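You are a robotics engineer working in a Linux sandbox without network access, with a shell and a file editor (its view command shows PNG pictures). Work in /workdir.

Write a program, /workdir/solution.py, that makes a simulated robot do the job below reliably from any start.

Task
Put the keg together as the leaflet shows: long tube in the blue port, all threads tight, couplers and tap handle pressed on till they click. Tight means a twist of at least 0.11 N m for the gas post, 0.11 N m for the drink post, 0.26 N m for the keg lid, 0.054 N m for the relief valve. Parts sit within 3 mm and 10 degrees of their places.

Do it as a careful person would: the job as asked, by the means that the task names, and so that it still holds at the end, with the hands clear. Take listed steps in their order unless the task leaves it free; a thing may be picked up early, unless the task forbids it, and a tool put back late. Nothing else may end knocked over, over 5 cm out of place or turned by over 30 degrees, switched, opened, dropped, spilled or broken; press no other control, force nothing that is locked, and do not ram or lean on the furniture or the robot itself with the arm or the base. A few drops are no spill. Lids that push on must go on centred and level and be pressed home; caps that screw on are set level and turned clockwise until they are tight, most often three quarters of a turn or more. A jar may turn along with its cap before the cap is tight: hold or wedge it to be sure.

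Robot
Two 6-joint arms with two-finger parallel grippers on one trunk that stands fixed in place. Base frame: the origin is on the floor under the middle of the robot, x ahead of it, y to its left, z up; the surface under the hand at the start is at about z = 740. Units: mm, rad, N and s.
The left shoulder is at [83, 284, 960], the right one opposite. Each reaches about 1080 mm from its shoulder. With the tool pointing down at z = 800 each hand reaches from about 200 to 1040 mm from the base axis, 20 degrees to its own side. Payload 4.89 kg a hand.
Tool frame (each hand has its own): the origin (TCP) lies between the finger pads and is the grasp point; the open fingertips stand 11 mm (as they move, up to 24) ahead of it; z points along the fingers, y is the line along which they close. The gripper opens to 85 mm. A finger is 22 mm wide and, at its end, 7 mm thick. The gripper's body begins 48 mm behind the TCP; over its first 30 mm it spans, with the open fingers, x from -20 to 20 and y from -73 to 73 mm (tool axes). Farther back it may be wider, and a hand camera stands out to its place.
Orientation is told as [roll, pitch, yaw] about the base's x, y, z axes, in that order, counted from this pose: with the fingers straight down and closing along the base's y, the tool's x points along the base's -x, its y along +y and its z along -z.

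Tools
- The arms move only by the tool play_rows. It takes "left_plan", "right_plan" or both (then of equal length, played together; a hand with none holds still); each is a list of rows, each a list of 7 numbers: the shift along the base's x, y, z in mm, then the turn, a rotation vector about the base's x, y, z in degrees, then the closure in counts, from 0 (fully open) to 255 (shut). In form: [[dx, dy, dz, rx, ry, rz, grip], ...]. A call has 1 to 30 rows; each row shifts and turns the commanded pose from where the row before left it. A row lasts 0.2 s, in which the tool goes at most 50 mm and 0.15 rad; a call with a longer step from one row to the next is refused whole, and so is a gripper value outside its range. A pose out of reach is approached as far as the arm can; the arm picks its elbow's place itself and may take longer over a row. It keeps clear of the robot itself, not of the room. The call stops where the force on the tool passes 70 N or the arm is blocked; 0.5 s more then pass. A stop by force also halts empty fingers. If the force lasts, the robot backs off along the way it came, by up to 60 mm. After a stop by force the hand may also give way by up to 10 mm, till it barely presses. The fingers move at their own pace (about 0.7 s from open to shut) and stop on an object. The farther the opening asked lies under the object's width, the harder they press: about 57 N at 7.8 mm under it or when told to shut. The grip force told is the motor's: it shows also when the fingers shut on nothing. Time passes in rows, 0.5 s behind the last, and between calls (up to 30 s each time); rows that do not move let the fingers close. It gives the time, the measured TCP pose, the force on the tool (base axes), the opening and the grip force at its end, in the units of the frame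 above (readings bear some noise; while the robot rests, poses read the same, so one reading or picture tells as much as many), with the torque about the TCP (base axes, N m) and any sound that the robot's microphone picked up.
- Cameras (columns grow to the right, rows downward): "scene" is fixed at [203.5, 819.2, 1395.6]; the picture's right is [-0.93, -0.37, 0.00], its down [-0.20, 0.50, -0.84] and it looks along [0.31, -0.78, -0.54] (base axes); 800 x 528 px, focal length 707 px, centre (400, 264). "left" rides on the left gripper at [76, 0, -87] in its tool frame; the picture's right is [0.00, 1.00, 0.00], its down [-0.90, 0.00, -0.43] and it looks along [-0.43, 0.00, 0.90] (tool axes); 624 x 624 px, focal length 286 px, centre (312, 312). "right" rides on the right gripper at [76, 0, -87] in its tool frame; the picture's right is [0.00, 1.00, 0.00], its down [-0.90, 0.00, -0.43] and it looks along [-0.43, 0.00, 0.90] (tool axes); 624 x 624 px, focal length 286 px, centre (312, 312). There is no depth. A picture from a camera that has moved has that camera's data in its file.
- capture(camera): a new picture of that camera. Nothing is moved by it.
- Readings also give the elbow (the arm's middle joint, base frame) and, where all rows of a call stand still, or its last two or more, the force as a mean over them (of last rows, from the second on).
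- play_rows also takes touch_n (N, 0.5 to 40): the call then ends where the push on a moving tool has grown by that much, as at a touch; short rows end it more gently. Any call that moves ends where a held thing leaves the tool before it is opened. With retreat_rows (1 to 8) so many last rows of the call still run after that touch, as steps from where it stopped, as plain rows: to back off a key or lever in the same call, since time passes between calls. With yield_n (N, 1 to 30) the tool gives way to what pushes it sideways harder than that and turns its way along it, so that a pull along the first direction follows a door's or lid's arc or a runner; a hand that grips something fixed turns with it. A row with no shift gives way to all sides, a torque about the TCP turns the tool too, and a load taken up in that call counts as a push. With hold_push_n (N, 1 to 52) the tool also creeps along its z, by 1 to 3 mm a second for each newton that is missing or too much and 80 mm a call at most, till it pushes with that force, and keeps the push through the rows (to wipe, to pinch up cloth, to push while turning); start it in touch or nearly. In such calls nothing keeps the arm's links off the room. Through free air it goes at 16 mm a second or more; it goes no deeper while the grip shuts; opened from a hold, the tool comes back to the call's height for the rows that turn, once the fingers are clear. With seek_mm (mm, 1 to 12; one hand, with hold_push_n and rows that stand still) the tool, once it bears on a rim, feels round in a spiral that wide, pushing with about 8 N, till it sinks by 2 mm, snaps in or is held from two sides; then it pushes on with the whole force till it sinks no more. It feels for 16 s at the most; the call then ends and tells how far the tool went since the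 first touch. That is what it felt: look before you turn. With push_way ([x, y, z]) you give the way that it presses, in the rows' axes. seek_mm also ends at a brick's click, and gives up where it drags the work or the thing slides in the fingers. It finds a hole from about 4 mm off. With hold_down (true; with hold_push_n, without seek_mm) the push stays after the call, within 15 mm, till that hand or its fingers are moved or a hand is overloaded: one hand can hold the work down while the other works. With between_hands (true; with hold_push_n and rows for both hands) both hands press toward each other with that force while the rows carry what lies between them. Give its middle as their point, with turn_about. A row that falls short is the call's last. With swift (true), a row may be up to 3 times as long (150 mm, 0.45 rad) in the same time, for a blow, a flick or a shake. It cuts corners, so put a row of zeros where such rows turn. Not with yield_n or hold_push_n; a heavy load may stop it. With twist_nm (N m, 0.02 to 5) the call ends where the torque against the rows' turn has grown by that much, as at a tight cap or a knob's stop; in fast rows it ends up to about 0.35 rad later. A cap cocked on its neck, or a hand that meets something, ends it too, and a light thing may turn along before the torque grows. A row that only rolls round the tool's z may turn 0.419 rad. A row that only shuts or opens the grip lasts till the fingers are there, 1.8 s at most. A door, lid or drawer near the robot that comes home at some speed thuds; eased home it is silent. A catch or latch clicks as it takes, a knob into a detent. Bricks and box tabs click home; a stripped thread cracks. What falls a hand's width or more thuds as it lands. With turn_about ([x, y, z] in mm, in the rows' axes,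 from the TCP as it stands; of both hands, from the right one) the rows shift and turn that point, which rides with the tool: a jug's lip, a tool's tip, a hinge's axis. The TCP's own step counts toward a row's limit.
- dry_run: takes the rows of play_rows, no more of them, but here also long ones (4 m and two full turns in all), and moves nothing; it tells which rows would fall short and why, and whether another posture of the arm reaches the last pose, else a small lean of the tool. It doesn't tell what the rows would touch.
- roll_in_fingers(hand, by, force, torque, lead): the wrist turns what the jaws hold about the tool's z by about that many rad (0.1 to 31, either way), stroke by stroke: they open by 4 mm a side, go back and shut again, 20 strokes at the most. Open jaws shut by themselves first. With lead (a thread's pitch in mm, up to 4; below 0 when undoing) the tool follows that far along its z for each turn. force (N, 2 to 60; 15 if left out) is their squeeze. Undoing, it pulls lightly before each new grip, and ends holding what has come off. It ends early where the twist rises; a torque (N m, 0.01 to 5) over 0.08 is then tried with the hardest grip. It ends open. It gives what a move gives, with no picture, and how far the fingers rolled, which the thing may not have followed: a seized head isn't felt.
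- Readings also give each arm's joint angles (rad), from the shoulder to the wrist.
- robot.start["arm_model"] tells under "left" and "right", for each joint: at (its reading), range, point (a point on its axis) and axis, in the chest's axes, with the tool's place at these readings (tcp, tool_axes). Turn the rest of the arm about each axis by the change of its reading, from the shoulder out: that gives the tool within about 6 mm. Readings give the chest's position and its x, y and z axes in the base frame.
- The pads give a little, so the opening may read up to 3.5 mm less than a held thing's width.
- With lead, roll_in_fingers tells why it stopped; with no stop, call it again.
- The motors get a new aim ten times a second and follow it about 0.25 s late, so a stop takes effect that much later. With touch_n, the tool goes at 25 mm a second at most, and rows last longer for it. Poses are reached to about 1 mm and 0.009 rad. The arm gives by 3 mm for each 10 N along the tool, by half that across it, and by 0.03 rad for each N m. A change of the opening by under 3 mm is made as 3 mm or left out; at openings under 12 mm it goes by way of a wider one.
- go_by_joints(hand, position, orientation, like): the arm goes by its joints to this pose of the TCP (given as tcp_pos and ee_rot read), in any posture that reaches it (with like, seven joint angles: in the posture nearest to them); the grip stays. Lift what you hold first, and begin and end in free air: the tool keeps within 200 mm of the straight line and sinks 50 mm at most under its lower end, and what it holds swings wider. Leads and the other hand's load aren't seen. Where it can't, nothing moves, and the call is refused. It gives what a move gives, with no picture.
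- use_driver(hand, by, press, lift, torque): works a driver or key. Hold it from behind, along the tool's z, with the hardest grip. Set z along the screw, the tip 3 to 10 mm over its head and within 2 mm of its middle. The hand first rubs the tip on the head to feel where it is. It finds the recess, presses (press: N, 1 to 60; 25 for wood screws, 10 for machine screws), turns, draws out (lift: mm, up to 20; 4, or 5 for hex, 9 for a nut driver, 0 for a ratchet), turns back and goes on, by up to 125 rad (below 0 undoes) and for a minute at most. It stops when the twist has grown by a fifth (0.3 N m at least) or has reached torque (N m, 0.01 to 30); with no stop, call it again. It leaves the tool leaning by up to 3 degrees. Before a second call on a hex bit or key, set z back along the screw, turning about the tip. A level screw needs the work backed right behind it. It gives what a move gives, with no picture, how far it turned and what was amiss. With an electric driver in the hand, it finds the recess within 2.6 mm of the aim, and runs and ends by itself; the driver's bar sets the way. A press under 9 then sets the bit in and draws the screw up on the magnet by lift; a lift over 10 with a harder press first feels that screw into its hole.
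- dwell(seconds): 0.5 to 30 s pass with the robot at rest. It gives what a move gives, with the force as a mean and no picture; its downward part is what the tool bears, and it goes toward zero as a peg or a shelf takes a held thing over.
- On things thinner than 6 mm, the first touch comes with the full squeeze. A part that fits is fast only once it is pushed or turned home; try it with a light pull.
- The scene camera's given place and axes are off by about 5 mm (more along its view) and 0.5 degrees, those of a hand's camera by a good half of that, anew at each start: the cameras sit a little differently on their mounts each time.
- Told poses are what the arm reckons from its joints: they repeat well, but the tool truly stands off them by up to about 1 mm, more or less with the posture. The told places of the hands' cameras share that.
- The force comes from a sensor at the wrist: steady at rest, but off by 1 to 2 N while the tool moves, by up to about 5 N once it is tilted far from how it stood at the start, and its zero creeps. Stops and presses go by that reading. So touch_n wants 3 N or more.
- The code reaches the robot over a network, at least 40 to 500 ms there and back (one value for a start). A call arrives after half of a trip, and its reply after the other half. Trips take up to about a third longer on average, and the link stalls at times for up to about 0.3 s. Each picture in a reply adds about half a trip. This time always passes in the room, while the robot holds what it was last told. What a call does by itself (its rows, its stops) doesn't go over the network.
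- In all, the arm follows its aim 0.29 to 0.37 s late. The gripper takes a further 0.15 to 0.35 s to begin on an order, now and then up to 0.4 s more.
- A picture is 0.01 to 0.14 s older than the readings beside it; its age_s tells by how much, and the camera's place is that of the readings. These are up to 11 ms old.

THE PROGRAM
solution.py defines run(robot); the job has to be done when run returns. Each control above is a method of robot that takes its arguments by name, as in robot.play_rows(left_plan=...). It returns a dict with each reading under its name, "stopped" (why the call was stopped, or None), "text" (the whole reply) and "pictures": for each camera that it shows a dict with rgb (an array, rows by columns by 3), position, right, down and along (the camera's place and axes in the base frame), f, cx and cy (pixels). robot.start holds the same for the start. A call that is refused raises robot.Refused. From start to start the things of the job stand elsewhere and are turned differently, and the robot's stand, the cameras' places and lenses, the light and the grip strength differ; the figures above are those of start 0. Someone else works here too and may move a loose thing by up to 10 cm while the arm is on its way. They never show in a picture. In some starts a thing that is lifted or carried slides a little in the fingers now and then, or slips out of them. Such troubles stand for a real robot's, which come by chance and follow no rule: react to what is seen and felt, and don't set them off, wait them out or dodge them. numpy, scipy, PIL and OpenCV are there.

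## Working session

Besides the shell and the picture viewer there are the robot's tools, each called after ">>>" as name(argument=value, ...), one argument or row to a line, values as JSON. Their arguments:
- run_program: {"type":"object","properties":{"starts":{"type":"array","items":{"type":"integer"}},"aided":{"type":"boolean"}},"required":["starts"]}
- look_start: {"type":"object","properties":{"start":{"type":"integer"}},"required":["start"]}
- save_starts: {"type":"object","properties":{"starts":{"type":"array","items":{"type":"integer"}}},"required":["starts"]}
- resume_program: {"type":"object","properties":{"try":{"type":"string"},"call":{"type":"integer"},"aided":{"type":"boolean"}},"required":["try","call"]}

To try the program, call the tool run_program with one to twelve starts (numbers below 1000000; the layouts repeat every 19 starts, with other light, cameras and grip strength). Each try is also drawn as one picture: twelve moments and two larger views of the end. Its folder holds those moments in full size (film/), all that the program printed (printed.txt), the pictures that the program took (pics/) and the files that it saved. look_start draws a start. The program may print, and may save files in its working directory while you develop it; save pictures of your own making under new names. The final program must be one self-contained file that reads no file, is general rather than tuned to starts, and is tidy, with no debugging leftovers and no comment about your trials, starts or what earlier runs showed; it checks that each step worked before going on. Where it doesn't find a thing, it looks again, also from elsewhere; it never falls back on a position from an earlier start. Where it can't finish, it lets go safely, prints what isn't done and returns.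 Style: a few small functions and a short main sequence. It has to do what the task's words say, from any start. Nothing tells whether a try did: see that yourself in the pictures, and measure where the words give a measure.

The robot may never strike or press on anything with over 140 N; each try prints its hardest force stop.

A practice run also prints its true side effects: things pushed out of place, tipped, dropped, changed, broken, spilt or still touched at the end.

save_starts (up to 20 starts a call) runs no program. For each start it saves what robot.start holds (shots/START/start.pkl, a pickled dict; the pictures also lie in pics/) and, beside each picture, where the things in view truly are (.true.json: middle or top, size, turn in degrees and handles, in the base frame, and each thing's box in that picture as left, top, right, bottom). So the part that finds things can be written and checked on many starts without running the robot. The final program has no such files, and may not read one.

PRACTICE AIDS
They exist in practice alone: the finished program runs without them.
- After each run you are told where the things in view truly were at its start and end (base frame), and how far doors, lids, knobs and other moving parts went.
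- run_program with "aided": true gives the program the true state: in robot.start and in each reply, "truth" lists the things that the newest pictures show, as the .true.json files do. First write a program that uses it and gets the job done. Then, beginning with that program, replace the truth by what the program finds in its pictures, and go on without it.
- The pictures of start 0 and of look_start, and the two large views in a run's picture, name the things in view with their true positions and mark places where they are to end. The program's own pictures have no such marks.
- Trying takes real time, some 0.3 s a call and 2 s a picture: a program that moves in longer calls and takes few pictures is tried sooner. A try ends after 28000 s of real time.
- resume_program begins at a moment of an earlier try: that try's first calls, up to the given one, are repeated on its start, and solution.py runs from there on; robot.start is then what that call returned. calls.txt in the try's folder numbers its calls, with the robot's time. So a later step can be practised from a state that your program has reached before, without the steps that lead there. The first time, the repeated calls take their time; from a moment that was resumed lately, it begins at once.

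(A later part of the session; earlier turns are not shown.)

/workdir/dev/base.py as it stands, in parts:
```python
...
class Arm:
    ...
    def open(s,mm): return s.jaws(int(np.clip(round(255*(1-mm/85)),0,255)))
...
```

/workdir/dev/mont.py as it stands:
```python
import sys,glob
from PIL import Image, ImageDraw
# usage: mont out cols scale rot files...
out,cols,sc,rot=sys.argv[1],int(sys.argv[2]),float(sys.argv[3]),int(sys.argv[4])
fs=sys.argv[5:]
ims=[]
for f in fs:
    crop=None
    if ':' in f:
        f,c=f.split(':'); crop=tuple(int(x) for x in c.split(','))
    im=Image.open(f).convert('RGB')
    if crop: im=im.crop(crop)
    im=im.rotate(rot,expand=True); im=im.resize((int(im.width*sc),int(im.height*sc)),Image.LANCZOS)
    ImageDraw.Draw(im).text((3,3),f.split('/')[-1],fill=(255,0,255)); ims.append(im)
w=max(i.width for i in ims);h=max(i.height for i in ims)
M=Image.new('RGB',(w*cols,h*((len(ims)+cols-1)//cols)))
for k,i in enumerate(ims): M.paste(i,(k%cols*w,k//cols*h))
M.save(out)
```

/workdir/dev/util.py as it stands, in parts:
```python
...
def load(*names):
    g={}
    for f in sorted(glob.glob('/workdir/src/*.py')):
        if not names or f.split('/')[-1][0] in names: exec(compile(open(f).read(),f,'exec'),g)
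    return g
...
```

```bash
cd /workdir; cat src/f_bench.py
```

```text
# ---------------------------------------------------------------- the table, and where the hands have room

HOVER = 120.0            # a grasp is approached from this far back
ATTEMPTS = 8


class Loose:
    """A part that is not yet on the keg: where it was seen and, while it is held, by which arm and how."""

    def __init__(self, kind, pose):
        self.kind, self.pose = kind, pose
        self.arm = self.grip = None                      # the grip is the part's pose in the tool's frame

    def resembles(self, kind, pose):
        return kind is self.kind and stands(pose) == stands(self.pose) and norm(kind.mark(pose) - kind.mark(self.pose)) < 10


class Bench:
    """The two arms and what is known about the table."""

    def __init__(self, robot):
        self.arms = [Arm(robot, "left"), Arm(robot, "right")]
        self.built = list(KEG)           # the solids of the keg as far as it is put together
        self.seated = []                 # those of a part that is set on it but not yet known to be home
        self.fast = False                # whether that part has clicked or got tight
        self.loose, self.duds = [], []   # the parts on the table, and those that a closer look did not bear out
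        self.keg = self.mat = self.ground = None

    def other(self, arm):
        return self.arms[arm is self.arms[0]]

    def park(self):
        for arm in self.arms:
            arm.park()

    def survey(self, kinds, attempt):
        """Look the whole table over: the keg, parts of these kinds, and all that is in the way.

        After the first attempt the views are taken from other places, and parts may have fallen.
        """
        views = {arm: sweep(arm, (0, 50, -50)[attempt % 3]) for arm in self.arms}
        self.keg = find_keg(sum(views.values(), []))
        for arm in self.arms:
            self.calibrate(arm, views[arm])
        views = sum(views.values(), [])
        for view in views:
            view.ignore(skin(KEG[:1], self.keg))
        self.mat, self.ground = carve(views, self.keg)
        self.ground[near(self.keg[:3, 3], KEG_RADIUS + 8)] = TABLE
        away = norm(np.indices(SIZE).T + CORNER - self.keg[:2, 3], axis=2).T
        odds = cv2.blur(np.float32(self.ground == TABLE), (61, 61)) * self.mat * (away > KEG_RADIUS) * np.exp(-(away / 440) ** 6)
        self.loose = []
        for kind in sorted(set(kinds), key=lambda kind: (-kind.top[1], -kind.tint[0], kind.name)):
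            found = locate(kind, views, kind.rests + (kind.falls if attempt else []), odds)
            found = [(merit * 0.3 ** sum(dud.resembles(kind, pose) for dud in self.duds), pose) for merit, pose in found]
            found = sorted((guess for guess in found if guess[0] > 0.012), key=lambda guess: -guess[0])
            log("found", kind, found)
            for merit, pose in found[:kinds.count(kind)]:
                self.loose.append(Loose(kind, pose))
                odds[near(skin(kind.shape, pose), 4)] = 0
                if not (kind is LONG_TUBE and stands(pose)):
                    self.ground[near(skin(kind.shape, pose), 12)] = TABLE

    def calibrate(self, arm, far_views):
        """Find the keg and the camera's true seat on the gripper together, from views all round the keg."""
        shape, views = self.built + self.seated, []
        top = skin(shape, self.keg)[:, 2].max()
        for yaw, height in ((0, 115), (0, 50), (90, 50), (-90, 50), (-165, 50)):
            arm.travel(tool_down([*self.keg[:2, 3], top + height], arm.side * yaw), 0 if views else CRUISE)
            views.append(arm.look())
        arm.park()

        def keg(x):
            return self.keg @ twist([x[6], x[7], 0, 0, 0, x[8]])

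        def place(x, view):
            return inv(view.camera @ twist(x[:6])) @ keg(x)

        spread = [3, 3, 3, 0.006, 0.006, 0.006, 5, 5, 0.05]
        x, _ = fit(KEG[:1], views, place, spread, (16, 12, *WIDE))
        x, agreement = search(shape, views, place, spread, (3, 3, 4, 0, 0, 0, 3, 3, 0.05), WIDE, x)
        log("cal", agreement, x)
        if agreement < KEG_SEEN:
            raise Trouble("the keg is not where it was seen")
        arm.mount, self.keg = arm.mount @ twist(x[:6]), keg(x)
        for view in far_views:
            view.camera = view.camera @ twist(x[:6])

    def heights(self, but=None):
        """How high things stand on the plan, leaving out one loose part."""
        heights = self.ground.copy()
        heights[near(self.keg[:3, 3], KEG_RADIUS)] = TABLE + KEG_TOP
        things = [(part.kind.shape, part.pose) for part in self.loose if part is not but]
        for shape, pose in things + [(self.built, self.keg)]:
            points = skin(shape, pose)
            np.maximum.at(heights, cells(points), points[:, 2])
        return heights

    def free_spot(self, outline=np.zeros((1, 3))):
        """The place in reach of both hands at which points set round it have most bare mat about them."""
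        bare = (self.heights() < TABLE + 5) & self.mat & ~near(self.keg[:3, 3], KEG_RADIUS + 20)
        spots, room = grid(range(310, 620, 10), range(-220, 230, 10), [TABLE]), ndimage.distance_transform_edt(bare)
        return max(spots, key=lambda spot: room[cells(spot + outline)].min())


def sweep(arm, aside):
    """Views of the arm's side of the table from above; the farthest look back from over the leaflets."""
    views = []
    for y, xs in zip((90, 280) if arm.side > 0 else (-100, -290, -480), itertools.cycle((1, -1))):
        for x in (300, 460, 620, 790)[::xs]:
            arm.travel(tool_down([x, y + aside, CRUISE], -150 * arm.side * (x > 700)))
            views.append(study(arm.look()))
    arm.park()
    return views


def spread_out(heights, margin):
    return cv2.dilate(np.float32(heights), cv2.getStructuringElement(cv2.MORPH_ELLIPSE, (2 * margin + 1,) * 2))


@functools.cache
def gripper_points(opening):
    return np.vstack([grid(*(np.linspace(*ends, int(abs(ends[1] - ends[0]) / 7) + 2) for ends in box))
                      for box in gripper_boxes(opening)])


def is_clear(points, heights):
    return np.all(points[:, 2] > heights[cells(points)])


def arm_is_clear(arm, pose, heights):
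    """Whether the arm reaches a pose with its forearm and wrist clear of all that stands on the table."""
    joints = arm.solve(pose)
    if joints is None:
        return False
    _, (_, _, elbow, forearm, wrist, _), axes = arm.forward(joints)
    ball = grid(*[np.linspace(-1, 1, 15)] * 2, [-0.2])
    ball = ball[norm(ball, axis=1) < 1]
    ball[:, 2] = -np.sqrt(1 - ball[:, 0] ** 2 - ball[:, 1] ** 2)
    links = [(elbow, forearm + 0.1 * (forearm - elbow)), (forearm, wrist + 20 * axes[3] * np.sign(axes[3] @ (wrist - forearm))),
             (wrist, apply(pose, [0, 0, -243]))]
    middles = np.vstack([np.linspace(*link, 12) for link in links])
    return is_clear((middles[:, None] + 52 * ball).reshape(-1, 3), heights)


def from_above(kind, yaw=0, lean=0):
    """The tool's pose, in the part's frame, that holds it by its top."""
    tips, width = kind.top
    return turn(Z, yaw) @ about([0, 0, tips + 3], turn(Y, lean)) @ tool_down([0, kind.wall, tips + reach_of_tips(width)])


def grounded(tool, width):
    """A tool's pose moved along the fingers till their tips are just above the table."""
    corners = apply(tool, grid((-11.5, 11.5), (-width / 2 - 15, width / 2 + 15), [reach_of_tips(width)]))
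    return tool @ shift(z=(TABLE + 1.5 - corners[:, 2].min()) / tool[2, 2])


def tilted(place, yaw, lean, roll):
    return tool_down(place, yaw) @ turn(X, roll) @ turn(Y, lean)


def both_ways(*sizes):
    return [0, *sizes, *(-size for size in sizes)]


def takings(kind, grip):
    """The ways, in the part's frame, in which a second hand can take it by its top without touching the first."""
    low, high = np.sort(gripper_boxes(kind.foot[1])).T.swapaxes(1, 2)
    for yaw in (90, -90, 60, -60, 120, -120, 0, 180) if not kind.spouted else (0, 180):
        points = apply(grip @ from_above(kind, yaw), gripper_points(kind.top[1] + GAPE))[:, None]
        if not np.all((points > low) & (points < high), 2).any():
            yield from_above(kind, yaw)


def grasps(kind, pose):
    """The proper ways to take a part, each as cost, tool pose and width.  A lying part is taken by its foot."""
    if stands(pose):
        yaws = heading(pose[:3, 0]) - np.array([0, 180]) if kind.spouted else range(-180, 180, 15)
        for yaw, lean in itertools.product(yaws, both_ways(8, 16, 24)):
            yield abs(yaw) / 30 + abs(lean), pose @ from_above(kind, yaw - heading(pose[:3, 0]), lean), kind.top[1]
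        return
    place, width = apply(pose, [0, 0, kind.foot[0] - 11]), kind.foot[1]
    for yaw, lean, roll in itertools.product((0, 180), both_ways(7, 14, 22), both_ways(5, 10, 15)):
        tool = grounded(tilted(place, heading(pose[:3, 2]) + yaw, lean, roll), width)
        tips = apply(tool, grid([0], (-width / 2, width / 2), [reach_of_tips(width)]))
        if tips[:, 2].max() < place[2] - 2 and any(True for _ in takings(kind, inv(tool) @ pose)):
            yield yaw / 60 + abs(lean) + 1.5 * abs(roll), tool, width


def pinches(kind, pose):
    """Makeshift ways to take a part, at any place and slant, that are good enough to move it."""
    points, middle = skin(kind.shape, pose), kind.length / 2
    if points[:, 2].max() > TABLE + 60:
        return
    alongs = [8] if stands(pose) else middle + np.array(both_ways(*range(8, int(middle), 16)))
    yaws = range(0, 360, 30 if kind.length < 60 else 180)
    for along, yaw, lean, roll in itertools.product(alongs, yaws, both_ways(8, 16, 24, 32), both_ways(10, 20)):
        tool = tilted(apply(pose, [0, 0, along]), heading(pose[:3, 0 if stands(pose) else 2]) + yaw, lean, roll)
        x, y, _ = apply(inv(tool), points).T
        width = np.ptp(y[abs(x) < 14])
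        if width < 85 - GAPE:
            tool = grounded(tool @ shift(y=y[abs(x) < 14].min() + width / 2), width)
            x, y, z = apply(inv(tool), points).T
            bite = reach_of_tips(width) - max(z[(abs(x) < 10) & (side * y > width / 2 - 1)].min(initial=99) for side in (-1, 1))
            if bite > 0.5:
                cost = 40 * (yaw % 90 > 0) + 15 * max(0, 3 - bite) + abs(along - middle) / 2 + abs(lean) + 1.5 * abs(roll)
                yield cost, tool, width


def choose(bench, part, ways):
    """Of some ways to take a part, the simplest with room to spare and the part in sight: arm, tool pose and width."""
    heights = bench.heights(but=part)
    rooms, options = {margin: spread_out(heights, margin) for margin in (12, 7, 3)}, []
    for cost, tool, width in ways(part.kind, part.pose):
        hand = apply(tool, np.vstack([gripper_points(round(width + GAPE)) - [0, 0, back] for back in (0, 40, 80, HOVER)]))
        sight = np.linspace(apply(tool, [0, 0, 35]), apply(tool, [76, 0, -87]), 30)
        if is_clear(hand, rooms[3]) and is_clear(sight[sight[:, 2] > TABLE + 45], rooms[3]):
            cost -= 2 * max(margin for margin in rooms if is_clear(hand, rooms[margin]))
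            options += [(cost + max(0, -arm.side * tool[1, 3] / 8), arm, tool, width) for arm in bench.arms]
    for cost, arm, tool, width in sorted(options, key=lambda option: option[0]):
        if arm_is_clear(arm, tool, rooms[3]) and arm.can_travel(tool):
            log("choice", part.kind.name, ways.__name__, arm.name, cost + 24, width, np.degrees(np.arcsin(tool[2, :2])))
            return arm, tool, width
    return None
```

```bash
cd /workdir; cat src/g_work.py; cat dev/y_common.py dev/y2.py dev/z_drop.py dev/ed.py
```

```text
# ---------------------------------------------------------------- fetching a part

def spot_again(bench, part, view):
    """Correct a part's pose from a close view.  A lying part may also point another way than it seemed to."""
    kind, pose = part.kind, part.pose
    part.pose, agreement = refine_on_table(kind, pose, [view], (3, 3))
    if not stands(pose):
        rivals = (laid(kind, rest, kind.mark(pose), heading(pose[:3, 2]) + yaw) for rest in kind.rests + kind.falls
                  if not stands(rest) for yaw in range(0, 360, 45 if kind.round else 180))
        rival, better = max((refine_on_table(kind, rival, [view]) for rival in rivals), key=lambda result: result[1])
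        log("rival", agreement, better)
        if better > agreement + 0.05:
            part.pose, agreement = rival, better
    log("pre", kind, part.pose, agreement, view)
    if agreement < SEEN:
        bench.duds.append(Loose(kind, pose))
        raise Trouble(f"the {kind.name} is not where it was seen")


def approach(bench, arm, part, tool, width):
    """Bring the open fingers round a part, looking on the way.  Tells whether it lies as the grasp was planned for."""
    points, planned = skin(part.kind.shape, np.eye(4)), part.pose
    clear = apply(planned, points)[:, 2].max() - apply(tool, [0, 0, reach_of_tips(width)])[2] + 8
    arm.jaws(width + GAPE)
    arm.travel(tool @ shift(z=-HOVER))
    for back in (HOVER, clear + 35, clear, 0):
        goal = part.pose @ inv(planned) @ tool
        arm.lower(raised(goal, tool[2, 3] - goal[2, 3]) @ shift(z=-back), part.kind.name)
        spot_again(bench, part, arm.look())
        if norm(apply(part.pose, points) - apply(planned, points), axis=1).max() > 7:
            arm.move(tool @ shift(z=-HOVER))
            return False
    return True


def grasp(arm, part, pose, width):
    """Close the fingers on a part that is at this pose; they draw it to their middle."""
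    arm.jaws(width - SQUEEZE)
    log("grasp", part.kind, arm)
    if not arm.grips() or arm.width > width + 5:
        raise Trouble(f"the fingers missed the {part.kind.name}")
    part.arm, part.grip = arm, inv(arm.pose) @ pose
    part.grip[1, 3] -= apply(part.grip, [0, 0, part.kind.length / 2])[1] + part.kind.wall


def put_down(part):
    """Set a held part on the table, at the pose noted for it."""
    arm = part.arm
    arm.travel(raised(part.pose, 45) @ inv(part.grip))
    arm.feel(raised(part.pose, -10) @ inv(part.grip), 4, pace=2)
    part.arm = None
    arm.withdraw()


def make_room(bench, part):
    """Move a part that cannot be taken properly to where there is more room."""
    choice = choose(bench, part, pinches)
    if choice is None:
        raise Trouble(f"there is no room for a hand at the {part.kind.name}")
    arm, tool, width = choice
    if approach(bench, arm, part, tool, width):
        arm.jaws(0)
        log("grasp", part.kind, arm)
        if not arm.grips():
            raise Trouble(f"the fingers missed the {part.kind.name}")
        part.arm, part.grip = arm, inv(arm.pose) @ part.pose
        arm.move(arm.pose @ shift(z=-30), pace=15)
        middle = apply(part.pose, [0, 0, part.kind.length / 2])
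        part.pose = shift(*(bench.free_spot(skin(part.kind.shape, part.pose) - middle) - middle)[:2]) @ part.pose
        put_down(part)


def pick_up(bench, part):
    """Lift a part off the table."""
    for _ in range(5):
        bench.park()
        choice = choose(bench, part, grasps)
        if choice is None:
            make_room(bench, part)
            continue
        arm, tool, width = choice
        if approach(bench, arm, part, tool, width):
            grasp(arm, part, part.pose, width)
            return arm.move(raised(arm.pose, 30), pace=15)
    raise Trouble(f"the {part.kind.name} does not stay in one place")


def check_grip(part, views, slide=2.0):
    """See how the part sits in the fingers, where it may have turned or slid by about so far."""
    arm, kind = part.arm, part.kind
    pads = [0, 0, reach_of_tips(arm.width) - 5]

    def grip(x):
        return shift(*x[:3]) @ about(pads, turn(Y, x[3]) @ turn(X, x[4])) @ part.grip @ turn(Z, x[5])

    x, agreement = search(kind.shape, views, lambda x, view: inv(view.camera) @ arm.pose @ grip(x),
                          [2, 1, slide + 0.01, 1 + slide, kind.sway + 0.01, 0.01 if kind.round else 4],
                          (2, 1.5, 1.5 * slide, 3 * slide, kind.sway))
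    log("held", part, x, agreement, views[-1], grip(x))
    if agreement < SEEN or not arm.grips():
        raise Trouble(f"the {kind.name} is not in the fingers as it should be")
    part.grip = grip(x)


def hand_over(bench, step, part):
    """Pass a part that is held from the side to the other hand, which takes it by its top."""
    kind, giver = part.kind, part.arm
    taker, spot = bench.other(giver), bench.free_spot()
    taker.jaws(kind.top[1] + GAPE)
    offer = shift(*spot[:2], CRUISE) @ turn(Z, 90 * taker.side) @ turn(Y, 45)
    offer = offer @ turn(Z, -heading(inv(part.grip)[:3, 2]))
    giver.move(raised(giver.pose, CRUISE - giver.pose[2, 3]))
    giver.move(offer @ inv(part.grip))
    check_grip(part, [giver.look()])
    pose = giver.pose @ part.grip
    ways = [way for way in takings(kind, part.grip) if taker.solve(pose @ way) is not None
            and taker.solve(seat(bench, step, inv(way), step.rests)) is not None]
    if not ways:
        raise Trouble(f"the other hand cannot take the {kind.name}")
    way = min(ways, key=lambda way: (pose @ way)[0, 0])
    clear, views = kind.length - kind.top[0] + 6, []
    taker.move(pose @ way @ shift(z=-clear - 100))
    for aside, back in ((45, clear + 50), (0, clear)):
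        taker.move(pose @ way @ shift(-aside, 0, -back))
        views.append(taker.look())
    pose, agreement = refine(kind.shape, pose, views, [1.5, 1.5, 1.5, 0.02, 0.02, 0.02], (2.5, 2.5, 2.5))
    log("offer", kind, step_between(giver.pose @ part.grip, pose), agreement, views[-1], pose)
    if agreement < SEEN:
        raise Trouble(f"the {kind.name} is not seen in the fingers")
    taker.move(pose @ way @ shift(z=-clear))
    taker.lower(pose @ way, kind.name)
    grasp(taker, part, pose, kind.top[1])
    part.pose = tool_down(spot) @ part.grip
    part.pose[2, 3] = TABLE
    giver.withdraw()


def let_go(bench):
    """Take the hands away, and put what one of them holds back on the table."""
    held = {part.arm: part for part in bench.loose if part.arm and part.arm.grips()}
    for arm in bench.arms:
        if arm not in held:
            arm.withdraw()
    for part in held.values():
        put_down(part)


# ---------------------------------------------------------------- putting it on the keg

def seat(bench, step, grip, height):
    """The tool's pose that holds a step's part over its place, with its foot at this height."""
    pose = bench.keg @ step.pose(height)
    if not step.kind.spouted:
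        pose = pose @ turn(Z, -heading(-(pose @ inv(grip))[:3, 0]))
    return pose @ inv(grip)


def follow_keg(bench, views, screen=()):
    """Correct the keg's pose from close views."""
    keg, agreement = refine([*bench.built, *screen], bench.keg, views, [2, 2, 0.01, 1e-4, 1e-4, 0.02],
                            (2.5, 2.5, 0, 0, 0, 0.06))
    log("keg", step_between(bench.keg, keg), agreement)
    if agreement < KEG_SEEN:
        raise Trouble("the keg is not where it was seen")
    bench.keg = keg


def hover(bench, step, part, slide):
    """Hold the part over a step's place and look at both."""
    part.arm.travel(seat(bench, step, part.grip, step.meets + 15), 0)
    view = part.arm.look()
    check_grip(part, [view], slide)
    view.ignore(skin(part.kind.shape, part.arm.pose @ part.grip))
    follow_keg(bench, [view])


def plumb(bench, step, part):
    """Set a part that hangs far out of the fingers upright over its place.  The other hand looks from the side, with the keg as its measure."""
    arm, helper = part.arm, bench.other(part.arm)
    helper.jaws(85)
    helper.travel(tool_down([arm.pose[0, 3], arm.pose[1, 3] + 135 * helper.side, CRUISE], -90 * helper.side) @ turn(Y, -40))
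    for slide in (2, 1):
        view = helper.look()
        for box in gripper_boxes(arm.width):
            view.ignore(apply(arm.pose, grid(*box)))
        keg, agreement = refine(bench.built, bench.keg, [view], [2, 2, 1, 1e-4, 1e-4, 0.01], (2.5, 2.5))
        log("side", step_between(bench.keg, keg), agreement)
        view.camera = bench.keg @ inv(keg) @ view.camera
        check_grip(part, [arm.look(), view], slide)
        arm.move(seat(bench, step, part.grip, step.meets + 15))
    helper.park()


def touch_off(bench, step, part):
    """Touch the keg's flat top with the part's foot, which tells how far the part reaches out of the fingers."""
    arm, aside = part.arm, shift(*bench.keg[:3, :3] @ [-step.x, -58 if step.spin < 0 else 58, 0])
    arm.travel(aside @ seat(bench, step, part.grip, step.meets + 15), 0)
    arm.lower(aside @ seat(bench, step, part.grip, KEG_TOP + 12), "keg")
    if not arm.feel(aside @ seat(bench, step, part.grip, KEG_TOP - 10), 4, pace=2):
        raise Trouble(f"the {part.kind.name} does not touch the keg")
    gap = (arm.pose @ part.grip)[2, 3] - TABLE - KEG_TOP
    log("gap", gap)
    part.grip = shift(z=gap) @ part.grip


def peck(bench, step, part):
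    """Feel down to the part's rest; where it catches on a rim, try a little to each side.  Tells whether it is in."""
    arm, height = part.arm, step.meets + 2
    for radius, angle in [(0, 0), *itertools.product((0.9, 1.8), (0, 180, 60, 240, 120, 300))]:
        aside = shift(*apply(turn(Z, angle), radius * X))
        arm.move(aside @ seat(bench, step, part.grip, height + 2), pace=10)
        arm.feel(aside @ seat(bench, step, part.grip, step.rests - 2), 4, pace=2)
        height = (arm.pose @ part.grip)[2, 3] - TABLE
        log("down", step, arm.pose @ part.grip, bench)
        if height < step.rests + (4.5 if part.kind.wall or part.kind.sway else 3):
            return True
    return False


def set_down(bench, step, part):
    """Lower the part on to its place till it rests there, and let go."""
    arm, kind = part.arm, part.kind
    arm.travel(seat(bench, step, part.grip, step.meets + 15))
    for _ in range(2):
        hover(bench, step, part, 2)
        if kind.sway:
            plumb(bench, step, part)
        elif kind.shape[0].outline[:, 0].max() < 20:
            touch_off(bench, step, part)
            hover(bench, step, part, 0)
        if peck(bench, step, part):
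            arm.jaws(kind.top[1] + GAPE)
            bench.seated = placed(kind.shape, step.pose(step.rests), drawn=False)
            return bench.loose.remove(part)
    raise Trouble(f"the {kind.name} does not go into its place")


def inspect(bench, arm, step, height):
    """Look from two sides whether a step's part stands in its place at this height.  Gives its pose on the keg."""
    kind, views = step.kind, []
    top = TABLE + step.rests + kind.length
    for yaw in (0, 90 * arm.side):
        arm.travel(tool_down([*apply(bench.keg, [step.x, 0, 0])[:2], top + 45], yaw), 0)
        views.append(arm.look())
    follow_keg(bench, views, placed(kind.shape, step.pose(height), drawn=False))
    shape, spin = kind.shape + placed(bench.built, inv(step.pose(height)), drawn=False), 0 if kind.round else 0.3
    pose, agreement = refine(shape, bench.keg @ step.pose(height), views, [1, 1, 3, 0.02, 0.02, spin + 1e-3], (0, 0, 3, 0, 0, spin))
    miss = step_between(step.pose(height), inv(bench.keg) @ pose)
    log("inspect", step, miss, agreement, views, shape, pose, bench)
    if agreement < SEEN and not bench.fast:
        bench.seated = []
    if agreement < SEEN or norm(miss[:2]) > 3 or pose[2, 2] < 0.99 or kind.spouted and abs(miss[5]) > 0.14:
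        raise Trouble(f"the {kind.name} does not sit in its place")
    return inv(bench.keg) @ pose


def screw(bench, arm, step, height):
    """Turn a part from this height down its thread.  The lid stops short of the end, where it would take the keg along."""
    kind, pitch, tool = step.kind, step.thread[0], seat(bench, step, inv(from_above(step.kind)), height)
    arm.travel(raised(tool, kind.length - kind.top[0] + 6), 0)
    arm.lower(tool, kind.name)
    angle = 2 * np.pi * (height - step.home) / pitch + (-0.7 if kind is KEG_LID else 12)
    while angle > 0.3:
        reply = arm.read(arm.robot.roll_in_fingers(hand=arm.name, by=float(angle), force=25, torque=0.08, lead=pitch))
        angle = 0 if reply["stopped"] else angle - max(reply["fingers rolled"], 1)
    arm.jaws(kind.top[1] + GAPE)


def tighten(bench, arm, step):
    """Twist a part slowly; tells whether it has borne well over what counts as tight.  The hand presses the keg down."""
    kind, enough, rest = step.kind, 1.3 * step.thread[1] + 0.025, [[0, 0, 0, 0, 0, 0, 255]] * 3
    arm.lower(seat(bench, step, inv(from_above(kind)), step.home), kind.name)
    arm.read(arm.robot.dwell(seconds=0.5))
    slack, seen = arm.torque, []
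    arm.jaws(0)
    arm.play([[0, 0, -1.5, 0, 0, 0, 255]] * 2 + rest)
    for _ in range(70):
        arm.play([[0, 0, 0, 0, 0, -1.2, 255]] + rest)
        tight = arm.torque - slack > enough
        seen.append(arm.torque - slack)
        if tight:
            break
    log("twist", kind.name, len(seen), seen[-12:])
    arm.jaws(kind.top[1] + GAPE)
    return tight


def press(bench, arm, step):
    """Press a part with the shut fingertips; tells whether it clicked."""
    top = tool_down(apply(bench.keg, [step.x, 0, step.rests + step.kind.length + reach_of_tips(0)]))
    arm.travel(raised(top, 10), 0)
    arm.jaws(0)
    arm.sounds.clear()
    arm.feel(raised(top, -6), 4, pace=2)
    for _ in range(20):
        if "snap" in arm.sounds or arm.force[2] > 54:
            break
        arm.play([[0, 0, -0.75, 0, 0, 0, 255]] * 2 + [[0, 0, 0, 0, 0, 0, 255]] * 2)
    log("press", arm.force, arm.pose[2, 3] - top[2, 3])
    arm.move(raised(top, 15), pace=10)
    arm.jaws(step.kind.top[1] + GAPE)
    return "snap" in arm.sounds


def bring(bench, step):
    """Fetch a step's part and set it on the keg, unless it is there.  Gives the arm that is to go on with it."""
    part = next((part for part in bench.loose if part.kind is step.kind), None)
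    if bench.seated or part is None:
        return bench.arms[int(apply(bench.keg, [step.x, 0, 0])[1] < 0)]
    pick_up(bench, part)
    if not stands(part.pose):
        hand_over(bench, step, part)
    set_down(bench, step, part)
    return part.arm


def fasten(bench, arm, step):
    """Screw or press a part home, if it needs that, and see that it is there."""
    pose = inspect(bench, arm, step, step.home if bench.fast else step.rests)
    for tries_left in (3, 2, 1, 0):
        if bench.fast or step.home == step.rests:
            break
        if not tries_left:
            raise Trouble(f"the {step.kind.name} does not {'get tight' if step.thread else 'click'}")
        if step.thread:
            screw(bench, arm, step, np.clip(pose[2, 3], step.home, step.rests))
        bench.fast = (tighten if step.thread else press)(bench, arm, step)
        pose = inspect(bench, arm, step, step.home)
    if abs(pose[2, 3] - step.home) > 2.8:
        bench.seated, bench.fast = [], False
        raise Trouble(f"the {step.kind.name} is not home")
    bench.built += placed(step.kind.shape, shift(step.x, 0, step.home) @ turn(Z, heading(pose[:3, 0])))
    bench.seated, bench.fast = [], False


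def run(robot):
    bench, to_do = Bench(robot), list(STEPS)
    for attempt in range(ATTEMPTS + 1):
        try:
            let_go(bench)
            if not to_do or attempt == ATTEMPTS:
                break
            bench.survey([step.kind for step in to_do[bool(bench.seated):]], attempt)
            while to_do:
                fasten(bench, bring(bench, to_do[0]), to_do[0])
                to_do.pop(0)
        except (Trouble, robot.Refused) as trouble:
            print("Trouble:", trouble)
            log("trouble", str(trouble))
    print("Not done: " + ", ".join(step.kind.name for step in to_do) if to_do else "The keg is put together.")

import pickle,time,traceback
from PIL import Image
np.set_printoptions(precision=2,suppress=True,linewidth=200)
TRUTH={}
NAMES={'long tube':'long dip tube','short tube':'short gas tube','poppet':'sprung poppet','gasket':'neck gasket','lid':'keg lid'}
def note(r):
    t=r.get('truth')
    if isinstance(t,dict): t=t.get('things',t)
    seen={}
    for x in t or []: seen.setdefault(x['name'],[]).append(x)
    for n,l in seen.items():
        if n=='sprung poppet' and len(l)==1 and n in TRUTH:
            old=TRUTH[n]; TRUTH[n]=l+[o for o in old if norm(np.subtract(o['centre'],l[0]['centre']))>15][:1]
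        else: TRUTH[n]=l
PICS=[]
import builtins
LOG=open('log.txt','w')
def say(*a): builtins.print(*a,file=LOG,flush=True)
class Spy:
    def __init__(s,r): s.r=r; s.start=r.start; s.Refused=r.Refused; s.n=0; s.t=0; s.w={'left':85,'right':85}; note(r.start)
    def __getattr__(s,k):
        def f(**a):
            r=getattr(s.r,k)(**a); s.n+=1; note(r); s.t=r.get('t',s.t); s.w={h:r.get(h+'_gripper_width',s.w[h]) for h in s.w}
            extra=[l for l in r['text'].split('\n') if not l.startswith(('left_','right_','t:','chest','left joints','right joints','truth','pictures'))]
            if k=='capture': PICS.append((s.n,a['camera'],None,s.w.get(a['camera'])))
            elif extra and 'changed by as much as was asked' not in extra[0] or len(extra)>1: say('   #%d'%s.n,k,*[e[:300] for e in extra])
            return r
        return f
NP=[0]
def overlay(view,shape,pose,tag,half=80,s=3,gain=.7):
    pose=inv(view.camera)@pose
    pts,t=visible_edges(shape,inv(pose)[:3,3],3.5*np.linalg.norm(pose[:3,3])/view.focal)
    if not len(pts): return
    uv=view.pixels(apply(pose,pts)); c=(uv.min(0)+uv.max(0))/2
    M=np.array([[s,0,half*s-c[0]*s],[0,s,half*s-c[1]*s]],float)
    im=cv2.warpAffine(view.rgb,M,(2*half*s,2*half*s),flags=cv2.INTER_CUBIC)
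    im=(255*(im/255.)**gain).astype(np.uint8)
    ok=sample(view.usable,uv[None])[0]>0
    for p,k in zip(uv,ok): cv2.circle(im,tuple(np.round((p-c+half)*s).astype(int)),1,(0,255,0) if k else (255,0,255),-1)
    NP[0]+=1; Image.fromarray(im).save('o%03d_%s.jpg'%(NP[0],tag.replace(' ','_')),quality=88)
def true_error(kind,pose):
    p=skin(kind.shape,pose); c=(p.min(0)+p.max(0))/2
    l=TRUTH.get(NAMES.get(kind.name,kind.name),[])
    return min((np.subtract(t['centre'],c) for t in l),key=norm,default=np.full(3,np.nan))
RB=[None]; FITS=[]
def tr(kind,bench=None,at=None):
    l=TRUTH.get(NAMES.get(kind.name,kind.name),[])
    if not l: return 'none'
    t=l[0] if at is None else min(l,key=lambda t:norm(np.subtract(t['centre'],at)))
    return 'T %s z%s tilt %s yaw %s'%(np.round(apply(inv(bench.keg),t['centre'])[:2],1) if bench else t['centre'],np.subtract(t['foot_top_z'],740),t['tilt'],t['yaw'])
def deg(x): return np.array(x)*[1,1,1,57.3,57.3,57.3]
def log(tag,*a):
    p=lambda *x: say('#%d t%d'%(RB[0].n,RB[0].t),tag,*x)
    if tag=='found':
        k,f=a; p(k.name,[(round(float(m),3),round(float(norm(true_error(k,q))))) if np.isfinite(true_error(k,q)[0]) else round(float(m),3) for m,q in f[:3]])
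    elif tag=='pre':
        k,pose,s,v=a; FITS.append((RB[0].n,'table',k.name,[RB[0].n],pose)); p(k.name,'%.2f'%s,true_error(k,pose)); overlay(v,k.shape,pose,'pre_'+k.name)
    elif tag=='grasp': p(a[0].name,a[1].name,'w',a[1].width,'gf',a[1].squeeze,'lean %.0f'%np.degrees(np.arccos(-a[1].pose[2,2])))
    elif tag=='held':
        part,x,s,v,g=a; FITS.append((RB[0].n,'held',part.kind.name,[RB[0].n],part.arm.pose@g,part.arm.pose,part.grip)); p(part.kind.name,x,'%.2f'%s,true_error(part.kind,part.arm.pose@g),'tilt %.1f'%np.degrees(np.arccos((part.arm.pose@g)[2,2])),tr(part.kind,None,part.arm.pose[:3,3])); overlay(v,part.kind.shape,part.arm.pose@g,'held_'+part.kind.name)
    elif tag=='offer':
        k,d,s,v,pose=a; p(k.name,deg(d),'%.2f'%s,true_error(k,pose)); overlay(v,k.shape,pose,'offer_'+k.name)
    elif tag in('keg','side'): p(deg(a[0])[[0,1,2,5] if tag=='side' else [0,1,5]],'%.2f'%a[1])
    elif tag in('down','seek'): p(a[0].kind.name,apply(inv(a[2].keg),a[1][:3,3])-[a[0].x,0,a[0].rests])
    elif tag=='inspect':
        st,d,s,V,shape,pose,b=a; FITS.append((RB[0].n,'keg',st.kind.name,[q[0] for q in PICS[-2:]],pose,b.keg,STEPS.index(st))); p(st.kind.name,deg(d),'%.2f'%s,tr(st.kind,b,pose[:3,3]))
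        for v in V: overlay(v,shape,pose,'insp_'+st.kind.name)
    else: p(*[np.round(x,3) if not isinstance(x,str) else x for x in a])
_run=run
def run(robot):
    RB[0]=robot=Spy(robot)
    try: _run(robot)
    except Exception: print(traceback.format_exc()[-200:]); say(traceback.format_exc())
    pickle.dump(FITS,open('fits.pkl','wb'))
    pickle.dump((PICS,TRUTH,{k:v for k,v in robot.start.items() if k!='pictures'}),open('data.pkl','wb'))

ATTEMPTS=10
import os
_pick=pick_up; RNG=np.random.default_rng(int.from_bytes(os.urandom(4),'little')); TODROP=[STEPS[i] for i in RNG.choice(12,5,replace=False)]
_bring=bring; CUR=[None]
def bring(bench,step):
    CUR[0]=step
    return _bring(bench,step)
def pick_up(bench,part):
    _pick(bench,part)
    if CUR[0] not in TODROP: return
    TODROP.remove(CUR[0])
    a=part.arm; h=RNG.uniform(30,200)
    a.move(raised(a.pose,h-30)); a.jaws(a.width+5); RB[0].dwell(seconds=2); RB[0].capture(camera='scene'); PICS.pop()
    say('DROP',part.kind.name,round(h),np.round(a.pose[:2,3]),tr(part.kind,None,a.pose[:3,3]))
    raise Trouble('dropped')
def edit(f,*pairs):
    f=f if '/' in f else '/workdir/src/'+f
    s=open(f).read()
    for a,b in zip(pairs[::2],pairs[1::2]):
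        assert a in s,(f,a)
        s=s.replace(a,b)
    open(f,'w').write(s)
```

```bash
cd /workdir; ls runs | tail -20; cat dev/why.py; python3 dev/why.py 028_start12 8 | cut -c1-220 | head -150
```

```text
024_start51
024_start52
024_start53
024_start54
024_start55
025_start39
025_start40
025_start41
025_start55
026_start39
026_start4
026_start5
026_start55
027_start10
027_start11
027_start9
028_start12
028_start13
028_start14
028_start15
import sys,re
run=sys.argv[1]; B=int(sys.argv[2]) if len(sys.argv)>2 else 4
L=[l.rstrip() for l in open(f'/workdir/runs/{run}/log.txt') if 'dry_run' not in l and ' cal ' not in l]
last=-1; kind=''
for i,l in enumerate(L):
    if ' trouble ' in l:
        m=re.search('(long tube|short tube|poppet|drink post|gas post|gasket|lid|relief valve|gas coupler|tap coupler|tap handle)',l); kind=m.group(1) if m else kind
        seg=[x for x in L[last+1:i+1] if ' found ' not in x or ' found '+kind in x]
        f=[x for x in seg if ' found ' in x]
        if 'dropped' in l: print(*[x[:150] for x in seg if 'DROP' in x],sep='\n')
        else: print(*[x[:150] for x in (f if len(seg)>B+1 else [])+seg[-B-1:]],sep='\n')
        last=i
DROP poppet 56 [ 274. -169.] T [277.0, -131.0, 745.0] z[-1. 10.] tilt 90 yaw -6.0
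DROP drink post 59 [313. -48.] T [328.0, -18.0, 751.0] z[-7. 30.] tilt 93 yaw 112.0
DROP gas post 145 [617.  99.] T [652.0, -61.0, 751.0] z[-7. 30.] tilt 93 yaw 145.0
#821 t1475 found gas post [(0.046, 1), (0.018, 366), (0.017, 15)]
   #850 play_rows hardest press of base, trunk or arm so far: 80 N stops so far: 1
#851 t1555 choice gas post grasps right 21.5 27 [13.95  5.  ]
   #852 play_rows hardest press of base, trunk or arm so far: 80 N stops so far: 1
   #853 play_rows hardest press of base, trunk or arm so far: 80 N stops so far: 1
   #854 play_rows hardest press of base, trunk or arm so far: 80 N stops so far: 1
   #855 play_rows hardest press of base, trunk or arm so far: 80 N stops so far: 1
#856 t1563 rival 0.263 0.156
#856 t1563 pre gas post 0.26 [ 5.56 -4.08 -0.35]
#856 t1563 trouble the gas post is not where it was seen
#952 t1729 found gas post [(0.021, 1), (0.017, 15), (0.017, 373)]
#968 t1782 pre gas post 0.40 [-0.07 -0.28 -0.39]
   #969 play_rows hardest press of base, trunk or arm so far: 80 N stops so far: 1
#969 t1784 grasp gas post right w 26.6 gf 23.6 lean 22
   #970 play_rows hardest press of base, trunk or arm so far: 80 N stops so far: 1
   #971 play_rows hardest press of base, trunk or arm so far: 80 N stops so far: 1
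   #972 play_rows hardest press of base, trunk or arm so far: 80 N stops so far: 1
   #973 play_rows hardest press of base, trunk or arm so far: 80 N stops so far: 1
#974 t1792 held gas post [ 0.03 -1.3   0.94  1.28 -0.    1.37] 0.46 [-1.14 -1.33  0.99] tilt 46.3 T [600.0, 223.0, 1069.0] z[302. 356.] tilt 45 yaw 15
#974 t1792 trouble the other hand cannot take the gas post
#1095 t1995 found gasket [(0.093, 1)]
   #1192 play_rows hardest press of base, trunk or arm so far: 80 N stops so far: 1
   #1193 play_rows hardest press of base, trunk or arm so far: 80 N stops so far: 1
   #1194 play_rows hardest press of base, trunk or arm so far: 80 N stops so far: 1
#1195 t2254 pre gasket 0.64 [-0.95 -0.62 -0.09]
   #1196 play_rows hardest press of base, trunk or arm so far: 80 N stops so far: 1
#1197 t2259 pre gasket 0.61 [-1.51 -0.37  0.13]
   #1198 play_rows hardest press of base, trunk or arm so far: 80 N stops so far: 1
#1199 t2261 pre gasket 0.09 [61.34  1.33  0.14]
#1199 t2261 trouble the gasket is not where it was seen
DROP lid 122 [ 400. -197.] T [396.0, -181.0, 755.0] z[ 0. 30.] tilt 0 yaw 13.0
#1461 t2733 found relief valve [(0.062, 5), (0.038, 4)]
   #1705 play_rows hardest press of base, trunk or arm so far: 80 N stops so far: 1
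   #1706 play_rows hardest press of base, trunk or arm so far: 80 N stops so far: 1
   #1707 play_rows hardest press of base, trunk or arm so far: 80 N stops so far: 1
#1708 t3249 rival 0.32 0.32
#1708 t3249 pre relief valve 0.32 [ 2.29 -3.78 -0.01]
   #1709 play_rows hardest press of base, trunk or arm so far: 80 N stops so far: 1
#1710 t3253 rival 0.245 0.244
#1710 t3253 pre relief valve 0.25 [ 3.07 -2.98 -0.01]
#1710 t3253 trouble the relief valve is not where it was seen
#1822 t3444 found relief valve [(0.044, 3), (0.017, 2), (0.012, 315)]
   #1823 play_rows hardest press of base, trunk or arm so far: 80 N stops so far: 1
#1824 t3476 choice relief valve grasps right 16.0 20 [16. -0.]
   #1825 play_rows hardest press of base, trunk or arm so far: 80 N stops so far: 1
   #1826 play_rows hardest press of base, trunk or arm so far: 80 N stops so far: 1
   #1827 play_rows hardest press of base, trunk or arm so far: 80 N stops so far: 1
   #1828 play_rows hardest press of base, trunk or arm so far: 80 N stops so far: 1
   #1829 play_rows hardest press of base, trunk or arm so far: 80 N stops so far: 1
#1830 t3487 pre relief valve 0.23 [ 0.36 -3.89 -2.25]
#1830 t3487 trouble the relief valve is not where it was seen
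#1939 t3671 found relief valve [(0.017, 6), (0.013, 315)]
#1948 t3714 rival 0.309 0.309
#1948 t3714 pre relief valve 0.31 [ 2.52 -3.9  -0.01]
   #1949 play_rows hardest press of base, trunk or arm so far: 80 N stops so far: 1
#1950 t3717 rival 0.314 0.276
#1950 t3717 pre relief valve 0.31 [ 1.2  -4.06 -0.03]
   #1951 play_rows hardest press of base, trunk or arm so far: 80 N stops so far: 1
#1952 t3720 rival 0.242 0.14
#1952 t3720 pre relief valve 0.24 [ 3.41 -2.05 -0.05]
#1952 t3720 trouble the relief valve is not where it was seen
```

```bash
cd /workdir; sed -i "s/if 'dry_run' not in l and ' cal ' not in l/if 'dry_run' not in l and ' cal ' not in l and 'hardest press' not in l/" dev/why.py; sed -i "s/'truth','pictures'))\]/'truth','pictures','hardest press'))]/" dev/y_common.py; ls runs/028_start12 | grep -i valve; grep -v 'hardest press\|dry_run' runs/028_start12/log.txt | tail -60 | cut -c1-200
```

```text
o110_pre_relief_valve.jpg
o111_pre_relief_valve.jpg
o112_pre_relief_valve.jpg
o113_pre_relief_valve.jpg
o114_pre_relief_valve.jpg
o115_pre_relief_valve.jpg
o116_pre_relief_valve.jpg
DROP lid 122 [ 400. -197.] T [396.0, -181.0, 755.0] z[ 0. 30.] tilt 0 yaw 13.0
#1361 t2555 trouble dropped
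#1441 t2688 cal 0.519 [-0.4  -0.01 -0.09 -0.    0.    0.    0.75  0.58 -0.01]
#1461 t2733 cal 0.475 [-0.51  0.22 -0.01  0.    0.    0.   -1.69  0.81  0.01]
#1461 t2733 found lid [(0.116, 2)]
#1461 t2733 found gas coupler [(0.091, 3), (0.071, 10), (0.023, 123)]
#1461 t2733 found tap coupler [(0.119, 11), (0.091, 27), (0.013, 306)]
#1461 t2733 found tap handle [(0.188, 1), (0.016, 275), (0.015, 142)]
#1461 t2733 found relief valve [(0.062, 5), (0.038, 4)]
#1462 t2733 choice lid grasps right 0.0 57 [-0.  0.]
#1471 t2775 pre lid 0.55 [-1.57 -0.69  0.22]
#1473 t2779 pre lid 0.53 [-1.6  -0.49  0.28]
#1475 t2781 pre lid 0.49 [-1.58 -0.7   0.28]
#1477 t2784 pre lid 0.53 [-1.45 -0.93  0.47]
#1478 t2786 grasp lid right w 56.2 gf 26.3 lean 0
#1485 t2795 held lid [ 0.23  0.4  -0.01  0.15  0.   -0.  ] 0.49 [-1.44 -0.83  0.36] tilt 0.1 T [477.0, 23.0, 920.0] z[165. 195.] tilt 0 yaw 13.0
#1485 t2795 keg [-0.24  0.07 -0.04] 0.46
#1487 t2800 down lid [ 0.02 -0.23  0.01]
#1492 t2807 keg [ 0.14 -0.11 -0.01] 0.46
#1492 t2807 inspect lid [ 0.2   0.14 -0.43  0.07  0.06 -0.  ] 0.53 T [ 0.9 -1.3] z[143. 173.] tilt 0 yaw 12.0
#1571 t3020 twist lid 70 [0.02 0.04 0.04 0.04 0.05 0.05 0.05 0.05 0.03 0.01 0.01 0.03]
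#1582 t3036 keg [ 0.7   1.62 -0.21] 0.45
#1582 t3036 inspect lid [ 0.24  0.23  0.41  0.16 -0.15  0.  ] 0.51 T [ 0.5 -1. ] z[135. 165.] tilt 0 yaw 105.0
#1662 t3170 twist lid 70 [ 0.01  0.02  0.01  0.02  0.02  0.03  0.04  0.    0.01  0.01 -0.01 -0.01]
#1669 t3181 keg [ 0.61  1.35 -0.15] 0.45
#1669 t3181 inspect lid [ 0.26  0.35 -0.57  0.35 -0.12 -0.  ] 0.52 T [ 0.9 -1.6] z[134. 164.] tilt 0 yaw 19.0
#1690 t3217 twist lid 10 [0.03 0.04 0.05 0.05 0.08 0.08 0.12 0.22 0.31 0.53]
#1698 t3228 keg [ 0.12  0.13 -0.03] 0.46
#1698 t3228 inspect lid [ 0.34  0.27 -0.76  0.12 -0.16  0.  ] 0.51 T [ 1.  -1.7] z[134. 164.] tilt 0 yaw 8.0
#1701 t3237 choice relief valve pinches right 35.0 19.353 [15.75 10.  ]
#1708 t3249 rival 0.32 0.32
#1708 t3249 pre relief valve 0.32 [ 2.29 -3.78 -0.01]
#1710 t3253 rival 0.245 0.244
#1710 t3253 pre relief valve 0.25 [ 3.07 -2.98 -0.01]
#1710 t3253 trouble the relief valve is not where it was seen
#1804 t3401 cal 0.491 [-0.28  0.27  0.16  0.    0.    0.    0.52 -0.03 -0.02]
#1822 t3444 cal 0.462 [ 0.04 -0.04  0.03 -0.   -0.    0.   -1.62  0.78  0.01]
#1822 t3444 found gas coupler [(0.094, 3), (0.071, 11), (0.044, 134)]
#1822 t3444 found tap coupler [(0.116, 10), (0.089, 27), (0.016, 22)]
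#1822 t3444 found tap handle [(0.189, 1), (0.021, 425), (0.017, 141)]
#1822 t3444 found relief valve [(0.044, 3), (0.017, 2), (0.012, 315)]
#1824 t3476 choice relief valve grasps right 16.0 20 [16. -0.]
#1830 t3487 pre relief valve 0.23 [ 0.36 -3.89 -2.25]
#1830 t3487 trouble the relief valve is not where it was seen
#1923 t3632 cal 0.5 [ 0.36 -0.17 -0.02 -0.   -0.   -0.    0.65 -0.17 -0.02]
#1939 t3671 cal 0.464 [-0.18 -0.06 -0.04  0.    0.    0.   -1.75  0.8   0.01]
#1939 t3671 found gas coupler [(0.091, 3), (0.071, 11), (0.041, 135)]
#1939 t3671 found tap coupler [(0.111, 10), (0.083, 28), (0.016, 23)]
#1939 t3671 found tap handle [(0.188, 1), (0.018, 148), (0.018, 160)]
#1939 t3671 found relief valve [(0.017, 6), (0.013, 315)]
#1940 t3671 choice relief valve pinches right 38.0 19.399 [16.  0.]
#1946 t3711 rival 0.311 0.304
#1946 t3711 pre relief valve 0.31 [ 2.16 -3.96 -0.01]
#1948 t3714 rival 0.309 0.309
#1948 t3714 pre relief valve 0.31 [ 2.52 -3.9  -0.01]
#1950 t3717 rival 0.314 0.276
#1950 t3717 pre relief valve 0.31 [ 1.2  -4.06 -0.03]
#1952 t3720 rival 0.242 0.14
#1952 t3720 pre relief valve 0.24 [ 3.41 -2.05 -0.05]
#1952 t3720 trouble the relief valve is not where it was seen
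```

```bash
cd /workdir; python3 dev/mont.py view/m.jpg 4 0.7 0 runs/028_start12/o11[0-6]*.jpg; ls runs/028_start12 | grep -v '^o[0-9]'; ls runs/028_start12/pics | tail -8; python3 - <<'E'
import pickle
P,T,S=pickle.load(open('/workdir/runs/028_start12/data.pkl','rb'))
print(T['relief valve']); print([t for t in S['truth'] if 'valve' in t['name']])
E
```

```text
calls.txt
data.pkl
film
film.png
fits.pkl
log.txt
pics
printed.txt
solution.py
984_left.json
984_left.png
988_left.json
988_left.png
990_left.json
990_left.png
992_left.json
992_left.png
[{'name': 'relief valve', 'centre': [629.0, -9.0, 750.0], 'size': [20.0, 20.0, 25.0], 'yaw': 3.0, 'tilt': 90, 'foot_top_z': [738.0, 762.0]}]
[{'name': 'relief valve', 'centre': [628.0, -15.0, 750.0], 'size': [20.0, 20.0, 25.0], 'yaw': -79.0, 'tilt': 90, 'foot_top_z': [740.0, 760.0]}]
```

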